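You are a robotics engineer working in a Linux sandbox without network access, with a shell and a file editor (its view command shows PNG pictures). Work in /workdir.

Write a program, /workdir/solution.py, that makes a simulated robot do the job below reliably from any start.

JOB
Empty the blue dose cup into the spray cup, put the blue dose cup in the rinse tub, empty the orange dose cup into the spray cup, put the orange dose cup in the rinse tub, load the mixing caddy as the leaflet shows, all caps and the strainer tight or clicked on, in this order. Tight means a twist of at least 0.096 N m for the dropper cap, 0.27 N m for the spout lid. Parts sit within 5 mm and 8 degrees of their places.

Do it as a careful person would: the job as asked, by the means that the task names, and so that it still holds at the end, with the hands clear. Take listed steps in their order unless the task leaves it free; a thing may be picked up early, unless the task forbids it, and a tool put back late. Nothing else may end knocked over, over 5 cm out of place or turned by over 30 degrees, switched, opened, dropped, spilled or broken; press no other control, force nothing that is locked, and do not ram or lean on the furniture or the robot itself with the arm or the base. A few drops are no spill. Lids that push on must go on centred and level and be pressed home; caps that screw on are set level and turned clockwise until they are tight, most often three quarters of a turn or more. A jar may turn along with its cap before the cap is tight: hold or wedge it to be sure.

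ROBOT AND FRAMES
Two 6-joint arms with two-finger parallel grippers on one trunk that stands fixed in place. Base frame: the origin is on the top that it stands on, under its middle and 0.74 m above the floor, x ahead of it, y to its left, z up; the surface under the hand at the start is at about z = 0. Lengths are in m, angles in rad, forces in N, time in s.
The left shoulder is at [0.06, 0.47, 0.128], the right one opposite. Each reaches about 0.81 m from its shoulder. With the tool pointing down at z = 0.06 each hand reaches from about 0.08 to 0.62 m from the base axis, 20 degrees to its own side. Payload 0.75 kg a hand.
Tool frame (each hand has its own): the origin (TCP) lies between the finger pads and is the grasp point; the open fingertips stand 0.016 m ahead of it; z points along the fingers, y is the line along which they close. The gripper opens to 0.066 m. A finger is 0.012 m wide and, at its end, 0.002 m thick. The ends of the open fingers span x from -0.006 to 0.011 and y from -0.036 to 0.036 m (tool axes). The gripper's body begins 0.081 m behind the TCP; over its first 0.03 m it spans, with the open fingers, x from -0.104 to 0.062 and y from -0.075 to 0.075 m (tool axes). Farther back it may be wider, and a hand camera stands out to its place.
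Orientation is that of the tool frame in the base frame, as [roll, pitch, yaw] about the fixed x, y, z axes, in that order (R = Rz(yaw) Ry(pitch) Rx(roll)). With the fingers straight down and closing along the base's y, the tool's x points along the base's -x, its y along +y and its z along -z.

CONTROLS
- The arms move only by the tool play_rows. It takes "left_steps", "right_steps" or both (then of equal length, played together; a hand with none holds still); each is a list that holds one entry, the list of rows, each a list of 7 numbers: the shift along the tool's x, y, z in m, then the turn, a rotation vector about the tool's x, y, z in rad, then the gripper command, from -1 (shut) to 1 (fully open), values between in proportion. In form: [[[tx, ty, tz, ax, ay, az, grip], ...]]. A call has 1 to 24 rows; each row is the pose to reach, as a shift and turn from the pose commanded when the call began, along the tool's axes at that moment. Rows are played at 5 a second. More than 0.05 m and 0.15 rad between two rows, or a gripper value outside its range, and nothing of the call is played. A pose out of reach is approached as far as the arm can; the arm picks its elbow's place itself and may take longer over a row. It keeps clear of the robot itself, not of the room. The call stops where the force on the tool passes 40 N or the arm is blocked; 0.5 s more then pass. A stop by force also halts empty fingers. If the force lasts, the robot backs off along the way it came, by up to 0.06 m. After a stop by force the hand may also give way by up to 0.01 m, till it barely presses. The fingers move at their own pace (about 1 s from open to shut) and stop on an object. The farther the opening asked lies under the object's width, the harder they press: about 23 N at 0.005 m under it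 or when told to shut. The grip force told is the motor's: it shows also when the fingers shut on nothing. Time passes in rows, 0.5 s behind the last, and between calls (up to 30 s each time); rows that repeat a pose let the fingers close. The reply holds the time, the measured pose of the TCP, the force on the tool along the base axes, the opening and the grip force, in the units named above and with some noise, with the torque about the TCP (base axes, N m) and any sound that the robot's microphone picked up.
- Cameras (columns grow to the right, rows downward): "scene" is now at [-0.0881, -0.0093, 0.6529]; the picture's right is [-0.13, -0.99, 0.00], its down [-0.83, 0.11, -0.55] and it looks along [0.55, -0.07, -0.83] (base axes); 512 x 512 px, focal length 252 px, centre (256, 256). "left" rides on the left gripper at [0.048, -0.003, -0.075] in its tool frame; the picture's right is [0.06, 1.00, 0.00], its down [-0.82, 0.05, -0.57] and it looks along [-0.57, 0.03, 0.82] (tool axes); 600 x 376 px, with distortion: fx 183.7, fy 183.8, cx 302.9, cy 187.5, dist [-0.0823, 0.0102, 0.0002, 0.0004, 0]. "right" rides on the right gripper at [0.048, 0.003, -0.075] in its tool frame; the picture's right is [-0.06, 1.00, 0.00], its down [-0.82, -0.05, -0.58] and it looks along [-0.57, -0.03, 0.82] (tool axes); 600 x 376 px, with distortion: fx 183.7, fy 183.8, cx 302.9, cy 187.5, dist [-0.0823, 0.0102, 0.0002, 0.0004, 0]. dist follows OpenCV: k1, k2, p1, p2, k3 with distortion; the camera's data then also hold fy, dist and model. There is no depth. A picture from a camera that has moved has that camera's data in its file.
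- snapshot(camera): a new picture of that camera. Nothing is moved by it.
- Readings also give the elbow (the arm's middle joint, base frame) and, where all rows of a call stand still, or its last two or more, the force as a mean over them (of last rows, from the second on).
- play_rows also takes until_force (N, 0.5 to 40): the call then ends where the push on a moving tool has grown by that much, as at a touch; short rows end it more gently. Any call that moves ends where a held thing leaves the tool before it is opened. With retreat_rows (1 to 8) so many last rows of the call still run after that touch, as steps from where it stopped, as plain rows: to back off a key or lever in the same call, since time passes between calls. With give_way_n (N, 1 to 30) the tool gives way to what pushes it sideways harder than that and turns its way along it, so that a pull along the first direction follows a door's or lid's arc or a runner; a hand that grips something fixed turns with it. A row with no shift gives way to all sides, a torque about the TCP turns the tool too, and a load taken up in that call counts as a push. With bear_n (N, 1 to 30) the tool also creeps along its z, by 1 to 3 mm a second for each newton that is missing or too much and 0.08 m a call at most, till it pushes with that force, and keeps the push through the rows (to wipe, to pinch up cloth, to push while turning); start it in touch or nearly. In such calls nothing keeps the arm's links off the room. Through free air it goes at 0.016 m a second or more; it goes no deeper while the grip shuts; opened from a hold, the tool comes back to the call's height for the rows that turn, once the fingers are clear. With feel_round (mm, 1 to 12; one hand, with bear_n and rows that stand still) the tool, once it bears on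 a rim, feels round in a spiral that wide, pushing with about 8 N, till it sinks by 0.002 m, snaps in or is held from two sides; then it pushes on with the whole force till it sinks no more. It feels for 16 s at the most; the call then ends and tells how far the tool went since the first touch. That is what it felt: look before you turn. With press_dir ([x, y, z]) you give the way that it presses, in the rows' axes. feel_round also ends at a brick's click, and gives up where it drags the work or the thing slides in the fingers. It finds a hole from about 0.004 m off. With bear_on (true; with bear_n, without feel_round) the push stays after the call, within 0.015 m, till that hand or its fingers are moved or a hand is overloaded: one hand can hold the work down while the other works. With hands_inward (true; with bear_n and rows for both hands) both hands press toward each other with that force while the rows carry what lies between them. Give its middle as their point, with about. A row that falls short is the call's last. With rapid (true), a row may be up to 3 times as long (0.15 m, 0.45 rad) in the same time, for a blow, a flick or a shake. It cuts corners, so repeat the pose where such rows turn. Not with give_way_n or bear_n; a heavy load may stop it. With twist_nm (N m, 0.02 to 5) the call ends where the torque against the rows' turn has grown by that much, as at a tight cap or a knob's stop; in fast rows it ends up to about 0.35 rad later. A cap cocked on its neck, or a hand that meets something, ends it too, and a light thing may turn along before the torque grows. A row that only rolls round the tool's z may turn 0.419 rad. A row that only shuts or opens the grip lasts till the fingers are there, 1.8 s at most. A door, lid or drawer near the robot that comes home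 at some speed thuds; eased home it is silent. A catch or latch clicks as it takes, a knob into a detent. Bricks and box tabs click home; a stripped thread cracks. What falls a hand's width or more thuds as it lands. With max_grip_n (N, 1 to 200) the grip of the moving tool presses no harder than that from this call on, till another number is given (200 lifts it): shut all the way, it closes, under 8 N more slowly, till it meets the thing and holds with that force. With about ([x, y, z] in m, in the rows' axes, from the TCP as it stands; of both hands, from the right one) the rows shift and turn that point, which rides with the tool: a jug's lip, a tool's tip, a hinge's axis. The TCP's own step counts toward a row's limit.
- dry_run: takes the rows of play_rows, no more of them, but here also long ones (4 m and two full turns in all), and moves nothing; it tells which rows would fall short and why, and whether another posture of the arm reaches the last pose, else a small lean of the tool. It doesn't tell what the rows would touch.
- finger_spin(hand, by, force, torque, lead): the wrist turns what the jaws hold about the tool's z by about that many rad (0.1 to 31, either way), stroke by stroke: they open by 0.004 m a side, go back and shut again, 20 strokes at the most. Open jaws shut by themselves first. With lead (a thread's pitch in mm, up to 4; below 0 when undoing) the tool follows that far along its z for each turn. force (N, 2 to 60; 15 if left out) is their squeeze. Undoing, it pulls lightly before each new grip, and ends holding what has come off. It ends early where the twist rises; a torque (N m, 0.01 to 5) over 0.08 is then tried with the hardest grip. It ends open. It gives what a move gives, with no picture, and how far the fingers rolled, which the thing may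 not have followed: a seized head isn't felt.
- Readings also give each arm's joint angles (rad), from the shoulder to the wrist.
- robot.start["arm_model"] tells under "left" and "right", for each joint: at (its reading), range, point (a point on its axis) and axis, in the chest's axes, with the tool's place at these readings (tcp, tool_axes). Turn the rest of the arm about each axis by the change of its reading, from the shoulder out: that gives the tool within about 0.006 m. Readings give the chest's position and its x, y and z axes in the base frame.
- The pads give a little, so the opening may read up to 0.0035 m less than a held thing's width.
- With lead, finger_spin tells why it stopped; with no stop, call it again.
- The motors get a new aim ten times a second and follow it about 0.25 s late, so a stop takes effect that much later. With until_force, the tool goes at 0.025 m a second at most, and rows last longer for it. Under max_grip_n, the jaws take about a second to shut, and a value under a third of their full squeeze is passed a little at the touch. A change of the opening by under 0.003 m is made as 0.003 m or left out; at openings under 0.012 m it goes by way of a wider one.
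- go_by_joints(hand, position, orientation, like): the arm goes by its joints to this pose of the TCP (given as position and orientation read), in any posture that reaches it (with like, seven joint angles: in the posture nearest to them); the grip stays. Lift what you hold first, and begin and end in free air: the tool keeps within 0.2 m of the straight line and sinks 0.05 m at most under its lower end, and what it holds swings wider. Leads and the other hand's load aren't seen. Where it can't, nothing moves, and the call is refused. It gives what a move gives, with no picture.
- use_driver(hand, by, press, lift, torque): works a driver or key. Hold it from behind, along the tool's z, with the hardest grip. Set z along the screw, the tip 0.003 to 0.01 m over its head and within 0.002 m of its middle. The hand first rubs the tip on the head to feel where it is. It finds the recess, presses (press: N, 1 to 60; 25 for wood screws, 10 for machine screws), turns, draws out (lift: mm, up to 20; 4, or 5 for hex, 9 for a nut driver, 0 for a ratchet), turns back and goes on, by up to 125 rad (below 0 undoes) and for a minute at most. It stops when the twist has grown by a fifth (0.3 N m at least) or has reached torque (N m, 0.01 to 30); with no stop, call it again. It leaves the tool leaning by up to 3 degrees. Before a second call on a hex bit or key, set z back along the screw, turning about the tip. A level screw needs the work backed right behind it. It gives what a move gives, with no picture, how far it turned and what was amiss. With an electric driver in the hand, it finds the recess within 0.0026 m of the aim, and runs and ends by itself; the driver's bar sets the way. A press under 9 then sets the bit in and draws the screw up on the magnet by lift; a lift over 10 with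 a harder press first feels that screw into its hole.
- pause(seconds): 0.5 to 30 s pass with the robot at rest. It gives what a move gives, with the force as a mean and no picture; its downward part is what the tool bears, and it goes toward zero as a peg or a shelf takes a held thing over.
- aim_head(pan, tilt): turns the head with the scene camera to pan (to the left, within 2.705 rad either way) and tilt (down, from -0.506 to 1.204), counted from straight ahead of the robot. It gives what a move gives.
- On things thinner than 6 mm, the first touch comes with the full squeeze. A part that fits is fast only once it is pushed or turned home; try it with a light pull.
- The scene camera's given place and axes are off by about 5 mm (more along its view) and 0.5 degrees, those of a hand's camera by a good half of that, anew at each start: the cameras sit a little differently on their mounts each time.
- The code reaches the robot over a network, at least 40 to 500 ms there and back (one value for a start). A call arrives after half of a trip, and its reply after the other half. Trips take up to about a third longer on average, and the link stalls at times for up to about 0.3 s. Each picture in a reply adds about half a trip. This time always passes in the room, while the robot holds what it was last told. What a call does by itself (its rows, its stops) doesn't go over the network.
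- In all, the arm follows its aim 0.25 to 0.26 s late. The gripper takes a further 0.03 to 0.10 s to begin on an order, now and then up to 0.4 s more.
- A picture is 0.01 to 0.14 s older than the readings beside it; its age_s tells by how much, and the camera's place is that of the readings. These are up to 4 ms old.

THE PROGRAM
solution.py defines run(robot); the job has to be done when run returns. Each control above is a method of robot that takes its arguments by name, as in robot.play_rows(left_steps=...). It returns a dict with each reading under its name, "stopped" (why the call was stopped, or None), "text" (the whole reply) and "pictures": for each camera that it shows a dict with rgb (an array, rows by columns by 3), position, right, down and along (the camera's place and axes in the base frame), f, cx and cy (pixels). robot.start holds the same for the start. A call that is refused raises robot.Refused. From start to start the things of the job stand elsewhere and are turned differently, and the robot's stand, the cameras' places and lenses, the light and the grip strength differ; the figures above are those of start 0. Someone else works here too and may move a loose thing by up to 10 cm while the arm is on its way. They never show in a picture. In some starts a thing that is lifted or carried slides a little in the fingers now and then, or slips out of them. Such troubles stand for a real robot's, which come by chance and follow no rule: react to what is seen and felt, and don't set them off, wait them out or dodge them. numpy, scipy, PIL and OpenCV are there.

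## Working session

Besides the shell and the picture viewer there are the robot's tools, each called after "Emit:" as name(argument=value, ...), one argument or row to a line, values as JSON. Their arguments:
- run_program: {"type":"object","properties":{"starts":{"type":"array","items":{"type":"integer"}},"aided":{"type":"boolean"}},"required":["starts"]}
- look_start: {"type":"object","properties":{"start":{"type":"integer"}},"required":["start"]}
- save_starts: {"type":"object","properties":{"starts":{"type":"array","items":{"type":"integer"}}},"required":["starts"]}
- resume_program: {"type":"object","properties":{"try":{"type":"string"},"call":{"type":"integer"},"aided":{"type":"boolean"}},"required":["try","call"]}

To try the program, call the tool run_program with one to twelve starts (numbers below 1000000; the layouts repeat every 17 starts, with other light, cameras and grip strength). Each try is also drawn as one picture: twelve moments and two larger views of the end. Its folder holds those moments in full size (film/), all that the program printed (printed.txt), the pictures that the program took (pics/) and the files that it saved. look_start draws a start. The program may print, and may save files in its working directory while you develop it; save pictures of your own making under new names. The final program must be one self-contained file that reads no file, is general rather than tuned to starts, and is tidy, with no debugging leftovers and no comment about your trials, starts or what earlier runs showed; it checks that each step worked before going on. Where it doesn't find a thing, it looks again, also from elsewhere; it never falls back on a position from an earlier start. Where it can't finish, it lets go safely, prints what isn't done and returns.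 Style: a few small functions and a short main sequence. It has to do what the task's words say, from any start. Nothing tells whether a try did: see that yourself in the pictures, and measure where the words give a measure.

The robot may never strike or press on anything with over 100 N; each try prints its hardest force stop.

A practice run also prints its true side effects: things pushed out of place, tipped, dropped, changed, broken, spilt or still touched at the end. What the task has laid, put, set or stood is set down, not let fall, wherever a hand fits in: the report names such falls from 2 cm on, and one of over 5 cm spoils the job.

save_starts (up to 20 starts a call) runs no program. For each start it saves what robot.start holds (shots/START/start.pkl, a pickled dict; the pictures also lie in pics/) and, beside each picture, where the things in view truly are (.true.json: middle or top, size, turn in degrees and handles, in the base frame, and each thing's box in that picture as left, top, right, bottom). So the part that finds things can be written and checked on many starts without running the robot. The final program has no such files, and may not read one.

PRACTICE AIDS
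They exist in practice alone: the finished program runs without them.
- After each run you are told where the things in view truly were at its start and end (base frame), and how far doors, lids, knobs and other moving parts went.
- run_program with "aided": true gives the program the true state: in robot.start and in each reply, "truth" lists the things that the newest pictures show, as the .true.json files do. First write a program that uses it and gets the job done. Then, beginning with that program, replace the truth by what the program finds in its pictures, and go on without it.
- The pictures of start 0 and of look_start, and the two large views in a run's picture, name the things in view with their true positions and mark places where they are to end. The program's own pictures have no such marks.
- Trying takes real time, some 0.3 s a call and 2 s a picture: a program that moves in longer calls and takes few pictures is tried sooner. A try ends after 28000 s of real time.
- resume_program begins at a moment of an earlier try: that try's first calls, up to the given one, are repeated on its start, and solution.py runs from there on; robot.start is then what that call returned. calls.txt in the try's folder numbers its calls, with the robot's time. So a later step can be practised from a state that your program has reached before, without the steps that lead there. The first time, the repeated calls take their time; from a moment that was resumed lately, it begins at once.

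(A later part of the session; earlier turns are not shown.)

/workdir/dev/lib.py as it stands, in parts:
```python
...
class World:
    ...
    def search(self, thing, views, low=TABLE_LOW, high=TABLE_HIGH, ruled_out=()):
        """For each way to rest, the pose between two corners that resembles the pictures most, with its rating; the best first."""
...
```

Emit:
run_program(
  starts=[53,61,62,65,66,68,69,71,72,74,76,81],
  aided=false,
)

```text
start 53: the program ran to its end; ended at 2743 s after 1159 calls; force stops 0; side effects: none; picture: runs/045_start53/film.png
truly, at the start (base frame, m): blue dose cup middle [0.054, 0.195, 0.022], turned -156.0 degrees; spray cup middle [0.468, 0.14, 0.041], turned 172.0 degrees; rinse tub inside top [0.276, 0.488, 0.004], turned -99.0 degrees; orange dose cup middle [0.222, 0.389, 0.03], turned -73.0 degrees; mixing caddy middle [0.329, 0.049, 0.016], turned -89.0 degrees; reducer dropper middle [0.53, -0.218, 0.074], turned 100.0 degrees; gloss dropper middle [0.346, -0.229, 0.067], turned -95.0 degrees; paint dropper middle [0.149, -0.335, 0.049], turned 109.0 degrees; dropper cap middle [0.562, -0.292, 0.01], turned 20.0 degrees; dropper cap middle [0.266, -0.138, 0.018], turned 85.0 degrees; dropper cap middle [0.454, -0.036, 0.01], turned 149.0 degrees; spout lid middle [0.145, -0.001, 0.017], turned 0.0 degrees; paint strainer middle [0.489, 0.303, 0.007], turned 63.0 degrees; dust cap middle [0.362, 0.37, 0.022], turned -151.0 degrees; polishing cloth middle [0.338, -0.474, 0.017], its own corners [[0.346, -0.483, 0.001], [0.391, -0.389, 0.001], [0.364, -0.402, 0.034], [0.264, -0.606, 0.001]], 26% lying open; cup board middle [0.336, 0.3, 0.004], turned -90.0 degrees
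truly, at the end (base frame, m): blue dose cup middle [0.31, 0.483, 0.026], turned -113.0 degrees; spray cup middle [0.29, 0.049, 0.049], turned 154.0 degrees; rinse tub inside top [0.276, 0.488, 0.004], turned -99.0 degrees; orange dose cup middle [0.241, 0.494, 0.026], turned -50.0 degrees; mixing caddy middle [0.329, 0.049, 0.016], turned -89.0 degrees; reducer dropper middle [0.367, 0.13, 0.082], turned -171.0 degrees; gloss dropper middle [0.366, 0.045, 0.067], turned -70.0 degrees; paint dropper middle [0.368, -0.03, 0.057], turned 119.0 degrees; dropper cap middle [0.367, 0.13, 0.15], turned -164.0 degrees; dropper cap middle [0.366, 0.045, 0.12], turned 33.0 degrees; dropper cap middle [0.368, -0.03, 0.099], turned -20.0 degrees; spout lid middle [0.29, 0.049, 0.097], turned 16.0 degrees; dust cap middle [0.29, 0.049, 0.114], turned 160.0 degrees; polishing cloth middle [0.338, -0.474, 0.017], its own corners [[0.346, -0.483, 0.001], [0.391, -0.389, 0.001], [0.364, -0.402, 0.034], [0.264, -0.606, 0.001]], 26% lying open; rinse tub middle [0.276, 0.488, 0.011], turned -99.0 degrees; cup board middle [0.336, 0.3, 0.004], turned -90.0 degrees

start 61: the program ran to its end; ended at 2432 s after 1025 calls; force stops 0; side effects: none; picture: runs/045_start61/film.png
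truly, at the start (base frame, m): blue dose cup middle [0.439, 0.059, 0.022], turned -101.0 degrees; spray cup middle [0.243, 0.152, 0.049], turned 12.0 degrees; rinse tub inside top [0.264, 0.374, 0.004], turned -92.0 degrees; orange dose cup middle [0.109, 0.166, 0.022], turned 114.0 degrees; mixing caddy middle [0.297, -0.037, 0.016], turned -88.0 degrees; reducer dropper middle [0.368, -0.299, 0.082], turned 57.0 degrees; gloss dropper middle [0.297, -0.327, 0.067], turned -94.0 degrees; paint dropper middle [0.065, -0.313, 0.049], turned 170.0 degrees; dropper cap middle [0.206, -0.303, 0.018], turned 31.0 degrees; dropper cap middle [0.215, -0.238, 0.018], turned 86.0 degrees; dropper cap middle [0.455, 0.005, 0.01], turned -14.0 degrees; spout lid middle [0.138, 0.053, 0.017], turned 76.0 degrees; paint strainer middle [0.297, 0.281, 0.015], turned 4.0 degrees; dust cap middle [0.133, 0.234, 0.018], turned -65.0 degrees; polishing cloth middle [0.288, -0.574, 0.017], its own corners [[0.296, -0.583, 0.001], [0.341, -0.489, 0.001], [0.314, -0.502, 0.034], [0.214, -0.706, 0.001]], 26% lying open; cup board middle [0.275, 0.21, 0.004], turned -85.0 degrees
truly, at the end (base frame, m): blue dose cup middle [0.299, 0.373, 0.026], turned 126.0 degrees; spray cup middle [0.257, -0.039, 0.049], turned 38.0 degrees; rinse tub inside top [0.264, 0.374, 0.004], turned -92.0 degrees; orange dose cup middle [0.229, 0.375, 0.026], turned 177.0 degrees; mixing caddy middle [0.296, -0.037, 0.016], turned -88.0 degrees; reducer dropper middle [0.332, 0.045, 0.082], turned 92.0 degrees; gloss dropper middle [0.334, -0.041, 0.067], turned -62.0 degrees; paint dropper middle [0.337, -0.115, 0.057], turned 131.0 degrees; dropper cap middle [0.332, 0.045, 0.15], turned -55.0 degrees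; dropper cap middle [0.334, -0.041, 0.12], turned -73.0 degrees; dropper cap middle [0.337, -0.115, 0.099], turned 166.0 degrees; spout lid middle [0.257, -0.039, 0.097], turned 64.0 degrees; dust cap middle [0.257, -0.039, 0.114], turned 40.0 degrees; polishing cloth middle [0.288, -0.574, 0.017], its own corners [[0.296, -0.583, 0.001], [0.341, -0.489, 0.001], [0.314, -0.502, 0.034], [0.214, -0.706, 0.001]], 26% lying open; rinse tub middle [0.264, 0.374, 0.011], turned -92.0 degrees; bottle board middle [0.303, -0.289, 0.004], turned -94.0 degrees

start 62: the program ran to its end; ended at 2398 s after 1117 calls; force stops 0; side effects: none; picture: runs/045_start62/film.png
truly, at the start (base frame, m): blue dose cup middle [0.443, 0.248, 0.03], turned 162.0 degrees; spray cup middle [0.535, 0.338, 0.041], turned -111.0 degrees; rinse tub inside top [0.28, 0.426, 0.004], turned -78.0 degrees; orange dose cup middle [0.152, 0.289, 0.022], turned 1.0 degrees; mixing caddy middle [0.34, -0.008, 0.016], turned -90.0 degrees; reducer dropper middle [0.451, -0.307, 0.082], turned 175.0 degrees; gloss dropper middle [0.329, -0.282, 0.067], turned -90.0 degrees; paint dropper middle [0.268, -0.343, 0.049], turned -97.0 degrees; dropper cap middle [0.463, -0.212, 0.015], turned 29.0 degrees; dropper cap middle [0.241, -0.199, 0.018], turned 90.0 degrees; dropper cap middle [0.392, -0.177, 0.018], turned -91.0 degrees; spout lid middle [0.274, 0.23, 0.025], turned 145.0 degrees; paint strainer middle [0.164, 0.218, 0.007], turned 154.0 degrees; dust cap middle [0.188, 0.067, 0.014], turned -157.0 degrees; polishing cloth middle [0.338, -0.524, 0.017], its own corners [[0.346, -0.533, 0.001], [0.391, -0.439, 0.001], [0.364, -0.452, 0.034], [0.264, -0.656, 0.001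]], 26% lying open; cup board middle [0.324, 0.257, 0.004], turned -90.0 degrees
truly, at the end (base frame, m): blue dose cup middle [0.315, 0.434, 0.026], turned -92.0 degrees; spray cup middle [0.3, -0.008, 0.049], turned -152.0 degrees; rinse tub inside top [0.28, 0.426, 0.004], turned -78.0 degrees; orange dose cup middle [0.246, 0.42, 0.026], turned 72.0 degrees; mixing caddy middle [0.339, -0.007, 0.016], turned -90.0 degrees; reducer dropper middle [0.377, 0.071, 0.082], turned -153.0 degrees; gloss dropper middle [0.377, -0.012, 0.067], turned -61.0 degrees; paint dropper middle [0.376, -0.087, 0.057], turned -86.0 degrees; dropper cap middle [0.377, 0.071, 0.15], turned -121.0 degrees; dropper cap middle [0.377, -0.012, 0.12], turned -116.0 degrees; dropper cap middle [0.376, -0.087, 0.099], turned 97.0 degrees; spout lid middle [0.3, -0.008, 0.097], turned 138.0 degrees; dust cap middle [0.3, -0.008, 0.114], turned -150.0 degrees; rinse tub middle [0.28, 0.426, 0.011], turned -78.0 degrees; polishing cloth middle [0.338, -0.524, 0.017], its own corners [[0.346, -0.533, 0.001], [0.391, -0.439, 0.001], [0.364, -0.452, 0.034], [0.264, -0.656, 0.001]], 26% lying open; cup board middle [0.324, 0.257, 0.004], turned -90.0 degrees

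start 65: the program ran to its end; ended at 2385 s after 1047 calls; force stops 0; side effects: none; picture: runs/045_start65/film.png
truly, at the start (base frame, m): blue dose cup middle [0.067, 0.088, 0.022], turned -71.0 degrees; spray cup middle [0.283, 0.134, 0.049], turned 77.0 degrees; rinse tub inside top [0.301, 0.335, 0.004], turned -79.0 degrees; orange dose cup middle [0.405, 0.12, 0.03], turned -112.0 degrees; mixing caddy middle [0.336, -0.1, 0.016], turned -90.0 degrees; reducer dropper middle [0.466, -0.168, 0.074], turned -2.0 degrees; gloss dropper middle [0.333, -0.378, 0.067], turned -90.0 degrees; paint dropper middle [0.371, -0.465, 0.049], turned 8.0 degrees; dropper cap middle [0.378, -0.264, 0.018], turned 116.0 degrees; dropper cap middle [0.245, -0.295, 0.018], turned 90.0 degrees; dropper cap middle [0.525, -0.337, 0.01], turned -4.0 degrees; spout lid middle [0.561, 0.208, 0.017], turned 1.0 degrees; paint strainer middle [0.338, 0.118, 0.015], turned 146.0 degrees; dust cap middle [0.402, 0.184, 0.022], turned 149.0 degrees; cup board middle [0.336, 0.15, 0.004], turned -90.0 degrees; polishing cloth middle [0.338, -0.624, 0.017], its own corners [[0.346, -0.633, 0.001], [0.391, -0.539, 0.001], [0.364, -0.552, 0.034], [0.264, -0.756, 0.001]], 26% lying open
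truly, at the end (base frame, m): blue dose cup middle [0.336, 0.343, 0.026], turned -66.0 degrees; spray cup middle [0.297, -0.1, 0.049], turned 27.0 degrees; rinse tub inside top [0.301, 0.335, 0.004], turned -79.0 degrees; orange dose cup middle [0.266, 0.33, 0.026], turned 150.0 degrees; mixing caddy middle [0.336, -0.1, 0.016], turned -90.0 degrees; reducer dropper middle [0.373, -0.02, 0.082], turned 16.0 degrees; gloss dropper middle [0.373, -0.106, 0.067], turned -54.0 degrees; paint dropper middle [0.374, -0.179, 0.057], turned 46.0 degrees; dropper cap middle [0.373, -0.02, 0.15], turned -52.0 degrees; dropper cap middle [0.373, -0.106, 0.12], turned -83.0 degrees; dropper cap middle [0.374, -0.179, 0.099], turned -133.0 degrees; spout lid middle [0.297, -0.1, 0.097], turned -21.0 degrees; dust cap middle [0.297, -0.1, 0.114], turned -146.0 degrees; rinse tub middle [0.301, 0.335, 0.011], turned -79.0 degrees; polishing cloth middle [0.338, -0.624, 0.017], its own corners [[0.346, -0.633, 0.001], [0.391, -0.539, 0.001], [0.364, -0.552, 0.034], [0.264, -0.756, 0.001]], 26% lying open; bottle board middle [0.336, -0.34, 0.004], turned -90.0 degrees

start 66: the program ran to its end; ended at 2625 s after 1078 calls; force stops 0; side effects: none; picture: runs/045_start66/film.png
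truly, at the start (base frame, m): blue dose cup middle [0.561, 0.317, 0.022], turned -101.0 degrees; spray cup middle [0.426, 0.199, 0.049], turned -121.0 degrees; rinse tub inside top [0.286, 0.446, 0.004], turned -104.0 degrees; orange dose cup middle [0.263, 0.282, 0.03], turned 106.0 degrees; mixing caddy middle [0.336, 0.0, 0.016], turned -90.0 degrees; reducer dropper middle [0.511, -0.364, 0.074], turned 49.0 degrees; gloss dropper middle [0.333, -0.278, 0.067], turned -90.0 degrees; paint dropper middle [0.357, -0.397, 0.049], turned 13.0 degrees; dropper cap middle [0.068, -0.228, 0.01], turned 38.0 degrees; dropper cap middle [0.245, -0.195, 0.018], turned 90.0 degrees; dropper cap middle [0.202, -0.088, 0.01], turned -158.0 degrees; spout lid middle [0.19, 0.03, 0.017], turned -171.0 degrees; paint strainer middle [0.326, 0.199, 0.015], turned 73.0 degrees; dust cap middle [0.39, 0.339, 0.022], turned 21.0 degrees; polishing cloth middle [0.338, -0.524, 0.017], its own corners [[0.346, -0.533, 0.001], [0.391, -0.439, 0.001], [0.364, -0.452, 0.034], [0.264, -0.656, 0.001]], 26% lying open; cup board middle [0.318, 0.258, 0.004], turned -84.0 degrees
truly, at the end (base frame, m): blue dose cup middle [0.321, 0.438, 0.026], turned 154.0 degrees; spray cup middle [0.297, -0.001, 0.049], turned -130.0 degrees; rinse tub inside top [0.286, 0.446, 0.004], turned -104.0 degrees; orange dose cup middle [0.252, 0.454, 0.026], turned 146.0 degrees; mixing caddy middle [0.336, 0.0, 0.016], turned -90.0 degrees; reducer dropper middle [0.375, 0.079, 0.082], turned 98.0 degrees; gloss dropper middle [0.374, -0.006, 0.067], turned -59.0 degrees; paint dropper middle [0.374, -0.08, 0.057], turned 47.0 degrees; dropper cap middle [0.375, 0.079, 0.15], turned 32.0 degrees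; dropper cap middle [0.374, -0.006, 0.12], turned -65.0 degrees; dropper cap middle [0.374, -0.08, 0.099], turned -3.0 degrees; spout lid middle [0.297, -0.001, 0.097], turned 173.0 degrees; dust cap middle [0.297, -0.001, 0.114], turned -45.0 degrees; rinse tub middle [0.286, 0.446, 0.011], turned -104.0 degrees; polishing cloth middle [0.338, -0.524, 0.017], its own corners [[0.346, -0.533, 0.001], [0.391, -0.439, 0.001], [0.364, -0.452, 0.034], [0.264, -0.656, 0.001]], 26% lying open; cup board middle [0.318, 0.258, 0.004], turned -84.0 degrees

start 68: the program ran to its end; ended at 2680 s after 1105 calls; force stops 0; side effects: none; picture: runs/045_start68/film.png
truly, at the start (base frame, m): blue dose cup middle [0.354, 0.075, 0.03], turned -21.0 degrees; spray cup middle [0.48, 0.043, 0.045], turned 119.0 degrees; rinse tub inside top [0.322, 0.349, 0.004], turned -71.0 degrees; orange dose cup middle [0.566, 0.284, 0.022], turned -128.0 degrees; mixing caddy middle [0.336, -0.1, 0.016], turned -90.0 degrees; reducer dropper middle [0.458, -0.338, 0.082], turned 135.0 degrees; gloss dropper middle [0.333, -0.378, 0.067], turned -90.0 degrees; paint dropper middle [0.266, -0.489, 0.049], turned -98.0 degrees; dropper cap middle [0.509, -0.433, 0.01], turned 20.0 degrees; dropper cap middle [0.245, -0.295, 0.018], turned 90.0 degrees; dropper cap middle [0.475, -0.137, 0.01], turned -108.0 degrees; spout lid middle [0.194, 0.203, 0.022], turned -176.0 degrees; paint strainer middle [0.234, -0.04, 0.007], turned -22.0 degrees; dust cap middle [0.565, 0.18, 0.014], turned -24.0 degrees; cup board middle [0.336, 0.15, 0.004], turned -90.0 degrees; rinse tub middle [0.322, 0.349, 0.011], turned -71.0 degrees
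truly, at the end (base frame, m): blue dose cup middle [0.356, 0.36, 0.026], turned -88.0 degrees; spray cup middle [0.298, -0.098, 0.049], turned 112.0 degrees; rinse tub inside top [0.323, 0.349, 0.004], turned -71.0 degrees; orange dose cup middle [0.291, 0.338, 0.026], turned -49.0 degrees; mixing caddy middle [0.336, -0.1, 0.016], turned -90.0 degrees; reducer dropper middle [0.376, -0.021, 0.082], turned 172.0 degrees; gloss dropper middle [0.375, -0.105, 0.067], turned -57.0 degrees; paint dropper middle [0.374, -0.181, 0.057], turned -40.0 degrees; dropper cap middle [0.376, -0.021, 0.15], turned -95.0 degrees; dropper cap middle [0.375, -0.105, 0.12], turned -72.0 degrees; dropper cap middle [0.374, -0.181, 0.099], turned 93.0 degrees; spout lid middle [0.298, -0.098, 0.097], turned -79.0 degrees; dust cap middle [0.298, -0.098, 0.114], turned -50.0 degrees; rinse tub middle [0.323, 0.349, 0.011], turned -71.0 degrees; polishing cloth middle [0.338, -0.624, 0.017], its own corners [[0.346, -0.633, 0.001], [0.391, -0.539, 0.001], [0.364, -0.552, 0.034], [0.264, -0.756, 0.001]], 26% lying open; bottle board middle [0.336, -0.34, 0.004], turned -90.0 degrees

start 69: the program ran to its end; ended at 2308 s after 1003 calls; force stops 0; side effects: none; picture: runs/045_start69/film.png
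truly, at the start (base frame, m): blue dose cup middle [0.462, 0.207, 0.022], turned 156.0 degrees; spray cup middle [0.31, 0.237, 0.049], turned 90.0 degrees; rinse tub inside top [0.25, 0.396, 0.004], turned -78.0 degrees; orange dose cup middle [0.395, 0.167, 0.03], turned -44.0 degrees; mixing caddy middle [0.288, -0.061, 0.016], turned -92.0 degrees; reducer dropper middle [0.42, -0.137, 0.074], turned 80.0 degrees; gloss dropper middle [0.283, -0.328, 0.067], turned -90.0 degrees; paint dropper middle [0.189, -0.425, 0.017], turned -169.0 degrees; dropper cap middle [0.417, -0.352, 0.015], turned -46.0 degrees; dropper cap middle [0.195, -0.245, 0.018], turned 90.0 degrees; dropper cap middle [0.408, -0.271, 0.018], turned -152.0 degrees; spout lid middle [0.102, -0.059, 0.017], turned -117.0 degrees; paint strainer middle [0.374, 0.309, 0.007], turned -61.0 degrees; dust cap middle [0.011, 0.19, 0.014], turned -40.0 degrees; polishing cloth middle [0.288, -0.574, 0.017], its own corners [[0.296, -0.583, 0.001], [0.341, -0.489, 0.001], [0.314, -0.502, 0.034], [0.214, -0.706, 0.001]], 26% lying open; cup board middle [0.286, 0.2, 0.004], turned -90.0 degrees
truly, at the end (base frame, m): blue dose cup middle [0.286, 0.403, 0.026], turned 62.0 degrees; spray cup middle [0.25, -0.06, 0.049], turned 75.0 degrees; rinse tub inside top [0.25, 0.396, 0.004], turned -78.0 degrees; orange dose cup middle [0.218, 0.391, 0.026], turned -17.0 degrees; mixing caddy middle [0.289, -0.062, 0.016], turned -92.0 degrees; reducer dropper middle [0.329, 0.015, 0.082], turned 96.0 degrees; gloss dropper middle [0.326, -0.069, 0.067], turned -69.0 degrees; paint dropper middle [0.325, -0.145, 0.057], turned -91.0 degrees; dropper cap middle [0.329, 0.015, 0.15], turned -174.0 degrees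; dropper cap middle [0.326, -0.069, 0.12], turned -89.0 degrees; dropper cap middle [0.325, -0.145, 0.099], turned 56.0 degrees; spout lid middle [0.25, -0.06, 0.097], turned -76.0 degrees; dust cap middle [0.25, -0.06, 0.114], turned -49.0 degrees; polishing cloth middle [0.288, -0.574, 0.017], its own corners [[0.296, -0.583, 0.001], [0.341, -0.489, 0.001], [0.314, -0.502, 0.034], [0.214, -0.706, 0.001]], 26% lying open; rinse tub middle [0.25, 0.396, 0.011], turned -78.0 degrees; bottle board middle [0.286, -0.29, 0.004], turned -90.0 degrees

start 71: the program ran to its end; ended at 2237 s after 991 calls; force stops 0; side effects: none; picture: runs/045_start71/film.png
truly, at the start (base frame, m): blue dose cup middle [0.155, -0.057, 0.022], turned -28.0 degrees; spray cup middle [0.407, 0.3, 0.047], turned -110.0 degrees; rinse tub inside top [0.235, 0.391, 0.004], turned -108.0 degrees; orange dose cup middle [0.375, 0.162, 0.03], turned -159.0 degrees; mixing caddy middle [0.293, -0.058, 0.016], turned -89.0 degrees; reducer dropper middle [0.436, -0.394, 0.074], turned 93.0 degrees; gloss dropper middle [0.287, -0.329, 0.067], turned -88.0 degrees; paint dropper middle [0.258, -0.417, 0.049], turned 97.0 degrees; dropper cap middle [0.367, -0.232, 0.018], turned -48.0 degrees; dropper cap middle [0.197, -0.248, 0.018], turned 92.0 degrees; dropper cap middle [0.412, -0.097, 0.01], turned -30.0 degrees; spout lid middle [0.035, 0.177, 0.017], turned -90.0 degrees; paint strainer middle [0.32, 0.25, 0.015], turned 109.0 degrees; dust cap middle [0.108, 0.166, 0.014], turned -96.0 degrees; polishing cloth middle [0.288, -0.574, 0.017], its own corners [[0.296, -0.583, 0.001], [0.341, -0.489, 0.001], [0.314, -0.502, 0.034], [0.214, -0.706, 0.001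]], 26% lying open; cup board middle [0.297, 0.203, 0.004], turned -94.0 degrees
truly, at the end (base frame, m): blue dose cup middle [0.269, 0.381, 0.026], turned -51.0 degrees; spray cup middle [0.257, -0.057, 0.049], turned 123.0 degrees; rinse tub inside top [0.235, 0.391, 0.004], turned -108.0 degrees; orange dose cup middle [0.203, 0.402, 0.026], turned 165.0 degrees; mixing caddy middle [0.294, -0.057, 0.016], turned -89.0 degrees; reducer dropper middle [0.329, 0.023, 0.082], turned 140.0 degrees; gloss dropper middle [0.331, -0.061, 0.067], turned -65.0 degrees; paint dropper middle [0.332, -0.136, 0.057], turned 135.0 degrees; dropper cap middle [0.329, 0.023, 0.15], turned 157.0 degrees; dropper cap middle [0.331, -0.061, 0.12], turned -80.0 degrees; dropper cap middle [0.332, -0.136, 0.099], turned -178.0 degrees; spout lid middle [0.257, -0.057, 0.097], turned -60.0 degrees; dust cap middle [0.257, -0.057, 0.114], turned -112.0 degrees; polishing cloth middle [0.288, -0.574, 0.017], its own corners [[0.296, -0.583, 0.001], [0.341, -0.489, 0.001], [0.314, -0.502, 0.034], [0.214, -0.706, 0.001]], 26% lying open; rinse tub middle [0.235, 0.391, 0.011], turned -108.0 degrees; bottle board middle [0.289, -0.29, 0.004], turned -88.0 degrees

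start 72: the program ran to its end; ended at 2531 s after 1061 calls; force stops 0; side effects: none; picture: runs/045_start72/film.png
truly, at the start (base frame, m): blue dose cup middle [0.256, 0.176, 0.03], turned 156.0 degrees; spray cup middle [0.458, -0.158, 0.041], turned -89.0 degrees; rinse tub inside top [0.291, 0.334, 0.004], turned -77.0 degrees; orange dose cup middle [0.41, 0.139, 0.03], turned 28.0 degrees; mixing caddy middle [0.316, -0.1, 0.016], turned -97.0 degrees; reducer dropper middle [0.457, -0.383, 0.082], turned -105.0 degrees; gloss dropper middle [0.333, -0.378, 0.067], turned -90.0 degrees; paint dropper middle [0.291, -0.455, 0.049], turned 178.0 degrees; dropper cap middle [0.423, -0.477, 0.01], turned -52.0 degrees; dropper cap middle [0.245, -0.295, 0.018], turned 90.0 degrees; dropper cap middle [0.482, -0.302, 0.013], turned -95.0 degrees; spout lid middle [0.098, 0.136, 0.017], turned 114.0 degrees; paint strainer middle [0.416, 0.07, 0.016], turned -22.0 degrees; dust cap middle [0.494, 0.211, 0.014], turned -99.0 degrees; cup board middle [0.336, 0.15, 0.004], turned -90.0 degrees; rinse tub middle [0.291, 0.334, 0.011], turned -77.0 degrees
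truly, at the end (base frame, m): blue dose cup middle [0.326, 0.342, 0.026], turned 103.0 degrees; spray cup middle [0.279, -0.097, 0.049], turned -128.0 degrees; rinse tub inside top [0.291, 0.334, 0.004], turned -77.0 degrees; orange dose cup middle [0.257, 0.327, 0.026], turned -86.0 degrees; mixing caddy middle [0.316, -0.101, 0.016], turned -97.0 degrees; reducer dropper middle [0.362, -0.024, 0.082], turned -61.0 degrees; gloss dropper middle [0.352, -0.111, 0.067], turned -58.0 degrees; paint dropper middle [0.343, -0.186, 0.057], turned -143.0 degrees; dropper cap middle [0.362, -0.024, 0.15], turned 174.0 degrees; dropper cap middle [0.352, -0.111, 0.12], turned -69.0 degrees; dropper cap middle [0.343, -0.186, 0.099], turned -75.0 degrees; spout lid middle [0.279, -0.097, 0.097], turned 84.0 degrees; dust cap middle [0.279, -0.097, 0.114], turned 17.0 degrees; rinse tub middle [0.291, 0.334, 0.011], turned -77.0 degrees; polishing cloth middle [0.338, -0.624, 0.017], its own corners [[0.346, -0.633, 0.001], [0.391, -0.539, 0.001], [0.364, -0.552, 0.034], [0.264, -0.756, 0.001]], 26% lying open; bottle board middle [0.336, -0.34, 0.004], turned -90.0 degrees

start 74: the program ran to its end; ended at 2391 s after 1073 calls; force stops 0; side effects: none; picture: runs/045_start74/film.png
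truly, at the start (base frame, m): blue dose cup middle [0.492, 0.224, 0.022], turned 177.0 degrees; spray cup middle [0.252, 0.128, 0.049], turned 71.0 degrees; rinse tub inside top [0.288, 0.386, 0.004], turned -101.0 degrees; orange dose cup middle [0.466, 0.339, 0.022], turned 6.0 degrees; mixing caddy middle [0.336, -0.05, 0.016], turned -90.0 degrees; reducer dropper middle [0.568, -0.334, 0.025], turned 93.0 degrees; gloss dropper middle [0.333, -0.328, 0.067], turned -90.0 degrees; paint dropper middle [0.133, -0.346, 0.018], turned 91.0 degrees; dropper cap middle [0.381, -0.267, 0.018], turned 168.0 degrees; dropper cap middle [0.245, -0.245, 0.018], turned 90.0 degrees; dropper cap middle [0.465, -0.094, 0.01], turned -177.0 degrees; spout lid middle [0.153, 0.199, 0.021], turned -4.0 degrees; paint strainer middle [0.26, 0.276, 0.015], turned -112.0 degrees; dust cap middle [0.304, 0.28, 0.022], turned -84.0 degrees; polishing cloth middle [0.338, -0.574, 0.017], its own corners [[0.346, -0.583, 0.001], [0.391, -0.489, 0.001], [0.364, -0.502, 0.034], [0.264, -0.706, 0.001]], 26% lying open; cup board middle [0.307, 0.204, 0.004], turned -95.0 degrees
truly, at the end (base frame, m): blue dose cup middle [0.324, 0.379, 0.026], turned -112.0 degrees; spray cup middle [0.298, -0.05, 0.049], turned 82.0 degrees; rinse tub inside top [0.288, 0.386, 0.004], turned -101.0 degrees; orange dose cup middle [0.256, 0.393, 0.026], turned 76.0 degrees; mixing caddy middle [0.336, -0.05, 0.016], turned -90.0 degrees; reducer dropper middle [0.374, 0.029, 0.082], turned 137.0 degrees; gloss dropper middle [0.374, -0.055, 0.067], turned -64.0 degrees; paint dropper middle [0.375, -0.131, 0.057], turned 114.0 degrees; dropper cap middle [0.374, 0.029, 0.15], turned -151.0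 degrees; dropper cap middle [0.374, -0.055, 0.12], turned -103.0 degrees; dropper cap middle [0.375, -0.131, 0.099], turned -53.0 degrees; spout lid middle [0.298, -0.05, 0.097], turned -61.0 degrees; dust cap middle [0.298, -0.05, 0.114], turned -144.0 degrees; rinse tub middle [0.288, 0.386, 0.011], turned -101.0 degrees; polishing cloth middle [0.338, -0.574, 0.017], its own corners [[0.346, -0.583, 0.001], [0.391, -0.489, 0.001], [0.364, -0.502, 0.034], [0.264, -0.706, 0.001]], 26% lying open; bottle board middle [0.336, -0.29, 0.004], turned -90.0 degrees

start 76: the program ran to its end; ended at 2596 s after 1003 calls; force stops 0; side effects: none; picture: runs/045_start76/film.png
truly, at the start (base frame, m): blue dose cup middle [0.531, 0.206, 0.022], turned -82.0 degrees; spray cup middle [0.155, -0.042, 0.041], turned -68.0 degrees; rinse tub inside top [0.275, 0.308, 0.004], turned -91.0 degrees; orange dose cup middle [0.077, 0.126, 0.022], turned 84.0 degrees; mixing caddy middle [0.286, -0.1, 0.016], turned -90.0 degrees; reducer dropper middle [0.425, -0.068, 0.074], turned 111.0 degrees; gloss dropper middle [0.283, -0.378, 0.067], turned -90.0 degrees; paint dropper middle [0.185, -0.474, 0.049], turned 2.0 degrees; dropper cap middle [0.503, -0.362, 0.01], turned 11.0 degrees; dropper cap middle [0.195, -0.295, 0.018], turned 90.0 degrees; dropper cap middle [0.428, 0.019, 0.01], turned 162.0 degrees; spout lid middle [0.156, 0.145, 0.024], turned 100.0 degrees; paint strainer middle [0.384, 0.069, 0.015], turned 143.0 degrees; dust cap middle [0.307, 0.202, 0.022], turned -26.0 degrees; cup board middle [0.286, 0.15, 0.004], turned -90.0 degrees; polishing cloth middle [0.288, -0.624, 0.017], its own corners [[0.296, -0.633, 0.001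], [0.341, -0.539, 0.001], [0.314, -0.552, 0.034], [0.214, -0.756, 0.001]], 26% lying open
truly, at the end (base frame, m): blue dose cup middle [0.31, 0.308, 0.026], turned 151.0 degrees; spray cup middle [0.247, -0.1, 0.049], turned -140.0 degrees; rinse tub inside top [0.275, 0.308, 0.004], turned -91.0 degrees; orange dose cup middle [0.244, 0.302, 0.026], turned 52.0 degrees; mixing caddy middle [0.286, -0.1, 0.016], turned -90.0 degrees; reducer dropper middle [0.322, -0.02, 0.082], turned 125.0 degrees; gloss dropper middle [0.325, -0.106, 0.067], turned -53.0 degrees; paint dropper middle [0.323, -0.18, 0.057], turned 62.0 degrees; dropper cap middle [0.322, -0.02, 0.15], turned 164.0 degrees; dropper cap middle [0.325, -0.106, 0.12], turned -89.0 degrees; dropper cap middle [0.323, -0.18, 0.099], turned -19.0 degrees; spout lid middle [0.247, -0.1, 0.097], turned -149.0 degrees; dust cap middle [0.247, -0.1, 0.114], turned -64.0 degrees; polishing cloth middle [0.288, -0.624, 0.017], its own corners [[0.296, -0.633, 0.001], [0.341, -0.539, 0.001], [0.314, -0.552, 0.034], [0.214, -0.756, 0.001]], 26% lying open; bottle board middle [0.286, -0.34, 0.004], turned -90.0 degrees; rinse tub middle [0.275, 0.308, 0.011], turned -91.0 degrees

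start 81: the program ran to its end; ended at 2441 s after 986 calls; force stops 0; side effects: none; picture: runs/045_start81/film.png
truly, at the start (base frame, m): blue dose cup middle [0.325, 0.273, 0.03], turned 38.0 degrees; spray cup middle [0.164, 0.168, 0.041], turned 179.0 degrees; rinse tub inside top [0.283, 0.386, 0.004], turned -83.0 degrees; orange dose cup middle [0.464, 0.099, 0.022], turned 124.0 degrees; mixing caddy middle [0.333, -0.054, 0.016], turned -88.0 degrees; reducer dropper middle [0.455, -0.495, 0.026], turned -179.0 degrees; gloss dropper middle [0.333, -0.328, 0.067], turned -90.0 degrees; paint dropper middle [0.206, -0.43, 0.049], turned 150.0 degrees; dropper cap middle [0.503, -0.32, 0.01], turned 65.0 degrees; dropper cap middle [0.245, -0.245, 0.018], turned 90.0 degrees; dropper cap middle [0.169, -0.137, 0.01], turned -106.0 degrees; spout lid middle [0.407, 0.203, 0.025], turned -5.0 degrees; paint strainer middle [0.516, 0.3, 0.007], turned 89.0 degrees; dust cap middle [0.203, -0.035, 0.014], turned -92.0 degrees; polishing cloth middle [0.338, -0.574, 0.017], its own corners [[0.346, -0.583, 0.001], [0.391, -0.489, 0.001], [0.364, -0.502, 0.034], [0.264, -0.706, 0.001]], 26% lying open; cup board middle [0.316, 0.192, 0.004], turned -91.0 degrees
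truly, at the end (base frame, m): blue dose cup middle [0.319, 0.39, 0.026], turned 38.0 degrees; spray cup middle [0.296, -0.057, 0.049], turned -168.0 degrees; rinse tub inside top [0.283, 0.386, 0.004], turned -83.0 degrees; orange dose cup middle [0.25, 0.381, 0.026], turned -43.0 degrees; mixing caddy middle [0.333, -0.054, 0.016], turned -88.0 degrees; reducer dropper middle [0.369, 0.028, 0.082], turned -51.0 degrees; gloss dropper middle [0.371, -0.059, 0.067], turned -64.0 degrees; paint dropper middle [0.375, -0.132, 0.057], turned 151.0 degrees; dropper cap middle [0.369, 0.028, 0.15], turned -70.0 degrees; dropper cap middle [0.371, -0.059, 0.12], turned -80.0 degrees; dropper cap middle [0.375, -0.132, 0.099], turned 53.0 degrees; spout lid middle [0.296, -0.057, 0.097], turned -27.0 degrees; dust cap middle [0.296, -0.057, 0.114], turned -69.0 degrees; rinse tub middle [0.283, 0.386, 0.011], turned -83.0 degrees; polishing cloth middle [0.338, -0.574, 0.017], its own corners [[0.346, -0.583, 0.001], [0.391, -0.489, 0.001], [0.364, -0.502, 0.034], [0.264, -0.706, 0.001]], 26% lying open; bottle board middle [0.336, -0.29, 0.004], turned -90.0 degrees
```

```bash
cd /workdir; cp solution.py bak/solution_045.py; ls runs/045_start53 runs/045_start53/film; head -5 runs/045_start53/calls.txt | cut -c1-250; grep -ciE "torque|snap[^s]|heard" runs/045_start53/calls.txt; grep -iE "torque|heard|stopped" runs/045_start53/calls.txt | cut -c1-250 | head -20; cat runs/045_start*/printed.txt | head
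```

```text
runs/045_start53:
calls.txt
film
film.png
pics
printed.txt
solution.py

runs/045_start53/film:
00_0s.png
01_46s.png
02_147s.png
03_226s.png
04_369s.png
05_708s.png
06_875s.png
07_1200s.png
08_1483s.png
09_1823s.png
10_2494s.png
11_2743s.png
1 0.9 s go_by_joints
2 2.9 s play_rows
3 3.9 s go_by_joints
4 5.5 s play_rows
5 5.8 s snapshot
0
```

View /workdir/runs/045_start53/film.png

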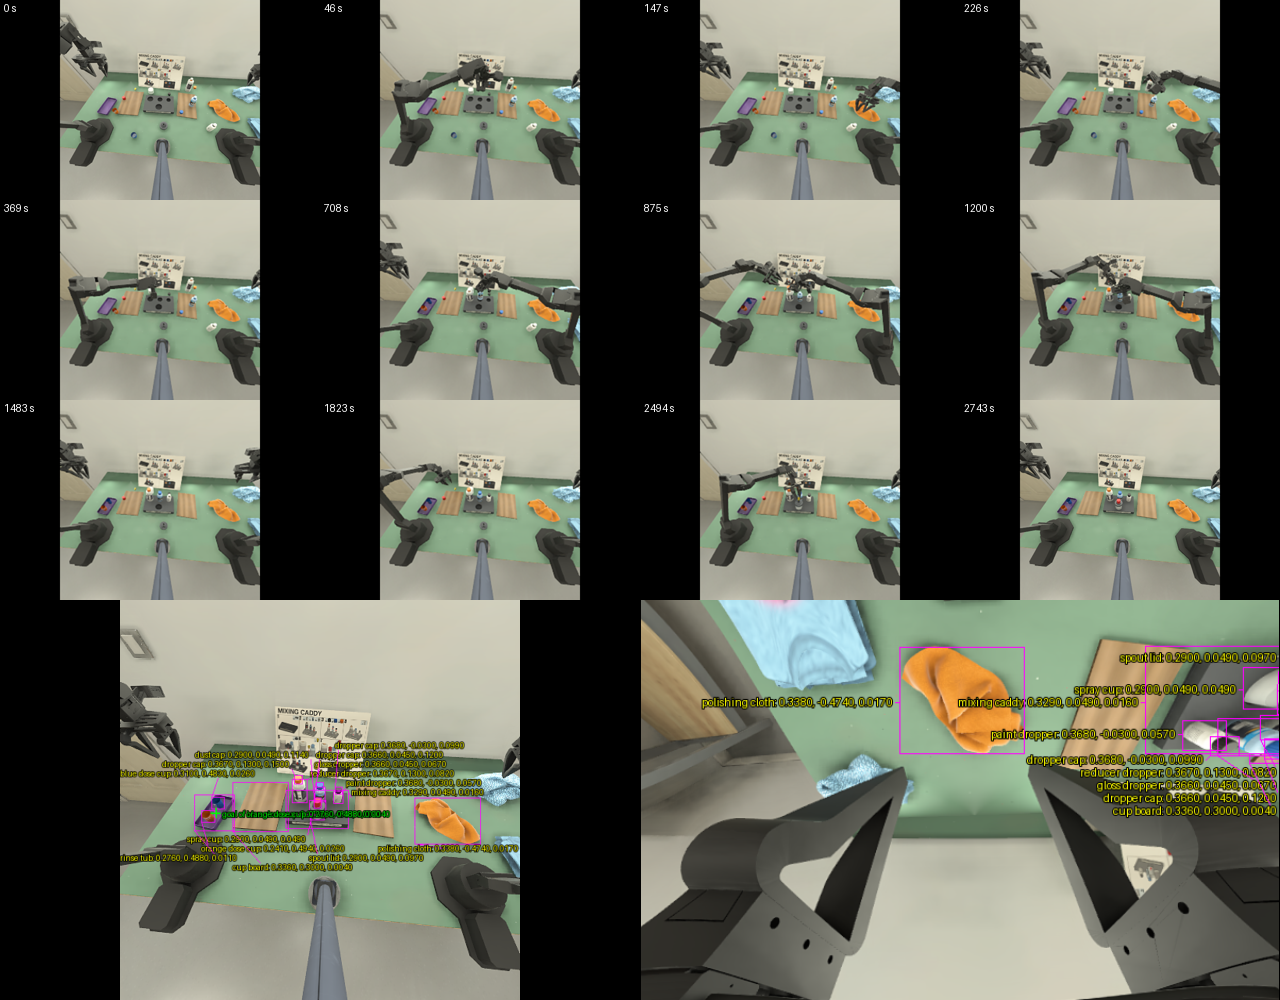

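```bash
cd /workdir/dev; export OMP_NUM_THREADS=1; grep -E "stroke|STOPPED" ../runs/044_start51/out.txt | head -14 | cut -c1-220; cat > tw.py <<'EOF'
import re,sys,glob,ast,pickle,numpy as np
for d in sorted(glob.glob(f'/workdir/runs/{sys.argv[1]}_start*')):
    out=[]; cur=None
    for l in open(d+'/out.txt'):
        if 'screw_on' in l:
            nm=l.split('screw_on')[1].split()[0]
            if not cur or cur['n']!=nm: cur={'n':nm,'rel':[],'res':[],'cnt':[]}; out.append(cur)
        m=re.search(r'stroke (\d+) .* resisted (\w+) .* tilt \S+ (\(.*?\)) (\(.*\))',l)
        if m:
            c,j=ast.literal_eval(m.group(3)),ast.literal_eval(m.group(4)); cur['rel'].append(c[1]-j[1]); cur['res'].append(m.group(2)=='True'); cur['cnt'].append(int(m.group(1)))
    s=[]
    for c in out:
        dl=-((np.diff(c['rel'])+180)%360-180)
        s.append(f"{c['n'][:5]} {c['cnt'][0]*10}+{dl.sum():.0f} last {dl[-2:].round().astype(int).tolist()} early {sum(c['res'][:-2])}")
    print(d[-7:],' | '.join(s))
EOF
python3 tw.py 044; python3 tw.py 043
```

```text
[ 332]   stroke 10 grip(w29,l-10) resisted False cap [376.6 -19.7 155.3] tilt 0.6 ([0.372, -0.02, 0.155], -18.0, 0, [0.145, 0.164]) ([0.373, -0.02, 0.083], -177.0, 0, [0.009, 0.157])
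[ 340]   stroke 10 grip(w29,l-10) resisted False cap [376.4 -20.2 155.3] tilt 0.8 ([0.372, -0.021, 0.155], -118.0, 1, [0.145, 0.165]) ([0.373, -0.021, 0.084], -177.0, 1, [0.01, 0.158])
[ 348]   stroke 10 grip(w29,l-10) resisted False cap [376.8 -20.  153.7] tilt 1.0 ([0.372, -0.02, 0.153], 142.0, 1, [0.144, 0.163]) ([0.373, -0.02, 0.083], -177.0, 1, [0.009, 0.158])
[ 357]   stroke 10 grip(w29,l-10) resisted False cap [376.9 -19.8 152.7] tilt 1.0 ([0.372, -0.02, 0.153], 42.0, 1, [0.143, 0.162]) ([0.373, -0.02, 0.083], -177.0, 1, [0.009, 0.158])
[ 365]   stroke 10 grip(w29,l-10) resisted False cap [378.  -19.5 151.5] tilt 1.0 ([0.373, -0.02, 0.151], -58.0, 1, [0.141, 0.161]) ([0.374, -0.02, 0.083], -177.0, 1, [0.008, 0.157])
[ 370]   STOPPED stopped in row 9 (right hand): the torque grew by the amount asked; the commanded pose is now the measured one
[ 374]   stroke 10 grip(w29,l-10) resisted True cap [376.8 -20.1 151.1] tilt 1.2 ([0.372, -0.021, 0.15], -97.0, 1, [0.141, 0.16]) ([0.373, -0.02, 0.082], -177.0, 1, [0.008, 0.157])
[ 379]   STOPPED stopped in row 3 (right hand): the torque grew by the amount asked; the commanded pose is now the measured one
[ 383]   stroke 3 grip(w29,l-10) resisted True cap [376.3 -20.  151.2] tilt 1.4 ([0.372, -0.021, 0.15], -96.0, 1, [0.141, 0.16]) ([0.373, -0.02, 0.082], -177.0, 1, [0.008, 0.157])
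[ 495]   stroke 10 grip(w27,l10) resisted False cap [ 376.5 -104.3  126.5] tilt 0.6 ([0.372, -0.105, 0.126], 14.0, 0, [0.117, 0.136]) ([0.372, -0.105, 0.069], -56.0, 0, [0.01, 0.128])
[ 504]   stroke 10 grip(w27,l10) resisted False cap [ 376.7 -104.2  125.9] tilt 0.7 ([0.372, -0.105, 0.125], -85.0, 0, [0.116, 0.135]) ([0.372, -0.105, 0.069], -56.0, 0, [0.01, 0.128])
[ 512]   stroke 10 grip(w27,l10) resisted False cap [ 376.2 -104.3  125.6] tilt 1.0 ([0.372, -0.105, 0.125], 176.0, 0, [0.115, 0.134]) ([0.372, -0.105, 0.07], -56.0, 0, [0.011, 0.129])
[ 520]   stroke 10 grip(w27,l10) resisted False cap [ 375.6 -104.8  124.6] tilt 1.0 ([0.371, -0.106, 0.124], 76.0, 1, [0.114, 0.134]) ([0.372, -0.106, 0.07], -56.0, 1, [0.01, 0.129])
[ 529]   stroke 10 grip(w27,l10) resisted False cap [ 376.  -104.5  123.5] tilt 1.5 ([0.372, -0.105, 0.123], -23.0, 0, [0.113, 0.132]) ([0.372, -0.105, 0.069], -56.0, 0, [0.01, 0.128])
start51 reduc 100+438 last [39, -1] early 0 | gloss 100+437 last [43, -3] early 0 | paint 100+435 last [42, -5] early 0 | spray 60+290 last [51, 1] early 0
start52 reduc 100+440 last [39, 1] early 0 | gloss 100+437 last [40, -2] early 0 | paint 100+434 last [28, 6] early 0 | spray 60+294 last [52, 3] early 0
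start54 reduc 100+474 last [73, 0] early 0 | gloss 100+441 last [35, 6] early 0 | paint 100+439 last [37, 5] early 0 | spray 60+297 last [10, 7] early 0
start55 reduc 100+437 last [41, -1] early 0 | gloss 100+438 last [35, 4] early 0 | paint 80+461 last [51, 11] early 0 | spray 60+291 last [48, 4] early 0
start56 reduc 100+438 last [38, -2] early 0 | gloss 40+497 last [20, -3] early 0 | paint 100+441 last [34, 8] early 0 | spray 60+296 last [53, 5] early 0
start57 reduc 80+476 last [-1, 0] early 0 | gloss 90+448 last [0, 0] early 0 | paint 100+437 last [41, -3] early 0 | spray 60+299 last [23, 5] early 1
start58 reduc 100+439 last [39, 0] early 0 | gloss 70+481 last [68, -4] early 0 | paint 100+440 last [32, 11] early 0 | spray 60+292 last [47, 5] early 0
start59 reduc 100+436 last [42, -4] early 0 | gloss 100+440 last [37, 2] early 0 | paint 50+490 last [35, 0] early 0 | spray 60+297 last [51, 7] early 0
start60 reduc 100+438 last [30, 6] early 0 | gloss 90+450 last [1, 0] early 0 | paint 50+518 last [17, 2] early 0 | spray 60+299 last [54, 6] early 0
start63 reduc 100+438 last [35, 3] early 0 | gloss 100+436 last [41, -3] early 0 | paint 100+437 last [40, -3] early 0 | spray 60+300 last [52, 11] early 0
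start64 reduc 80+459 last [54, 6] early 0 | gloss 100+440 last [40, 0] early 0 | paint 60+479 last [56, 11] early 0 | spray 60+287 last [45, 4] early 0
start67 reduc 100+439 last [37, 3] early 0 | gloss 100+437 last [40, -3] early 0 | paint 100+437 last [41, -3] early 0 | spray 60+290 last [46, 5] early 0
start19 reduc 100+439 last [40, -1] early 0 | gloss 100+438 last [39, -1] early 0 | paint 100+438 last [40, -1] early 0 | spray 60+293 last [53, 4] early 0
start27 reduc 100+439 last [39, 1] early 0 | gloss 100+440 last [42, -2] early 0 | paint 100+441 last [40, 1] early 0 | spray 60+295 last [51, 6] early 0
start30 
start36 reduc 100+437 last [32, 5] early 0 | gloss 100+438 last [44, -4] early 0 | paint 100+455 last [44, 10] early 0 | spray 60+291 last [47, 5] early 0
start38 reduc 100+453 last [59, -2] early 0 | gloss 100+438 last [43, -4] early 0 | paint 100+439 last [33, 10] early 0
start39 reduc 100+439 last [38, 0] early 0 | gloss 40+498 last [22, -2] early 0 | paint 60+478 last [-2, 1] early 0 | spray 60+294 last [52, 4] early 0
start40 reduc 100+454 last [51, 0] early 0 | gloss 90+448 last [83, 6] early 0 | paint 100+437 last [45, -4] early 0 | spray 60+297 last [18, 4] early 1
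start45 reduc 100+437 last [29, 7] early 0 | gloss 90+463 last [12, 1] early 0 | paint 100+438 last [39, -1] early 0 | spray 60+294 last [55, 2] early 0
start46 reduc 100+439 last [32, 9] early 0 | gloss 100+436 last [35, 3] early 0 | paint 100+438 last [41, -2] early 0 | spray 60+314 last [5, 12] early 0
start48 reduc 100+435 last [36, -1] early 0 | gloss 100+438 last [43, -2] early 0 | paint 100+437 last [40, -3] early 0 | spray 60+294 last [51, 4] early 0
start49 reduc 100+438 last [38, 0] early 0 | gloss 60+480 last [57, 4] early 0 | paint 80+474 last [66, 12] early 0 | spray 60+294 last [45, 7] early 0
start50 reduc 100+437 last [40, -2] early 0 | gloss 100+435 last [32, 5] early 0 | paint 100+436 last [39, -3] early 0 | spray 60+290 last [45, 5] early 0
```

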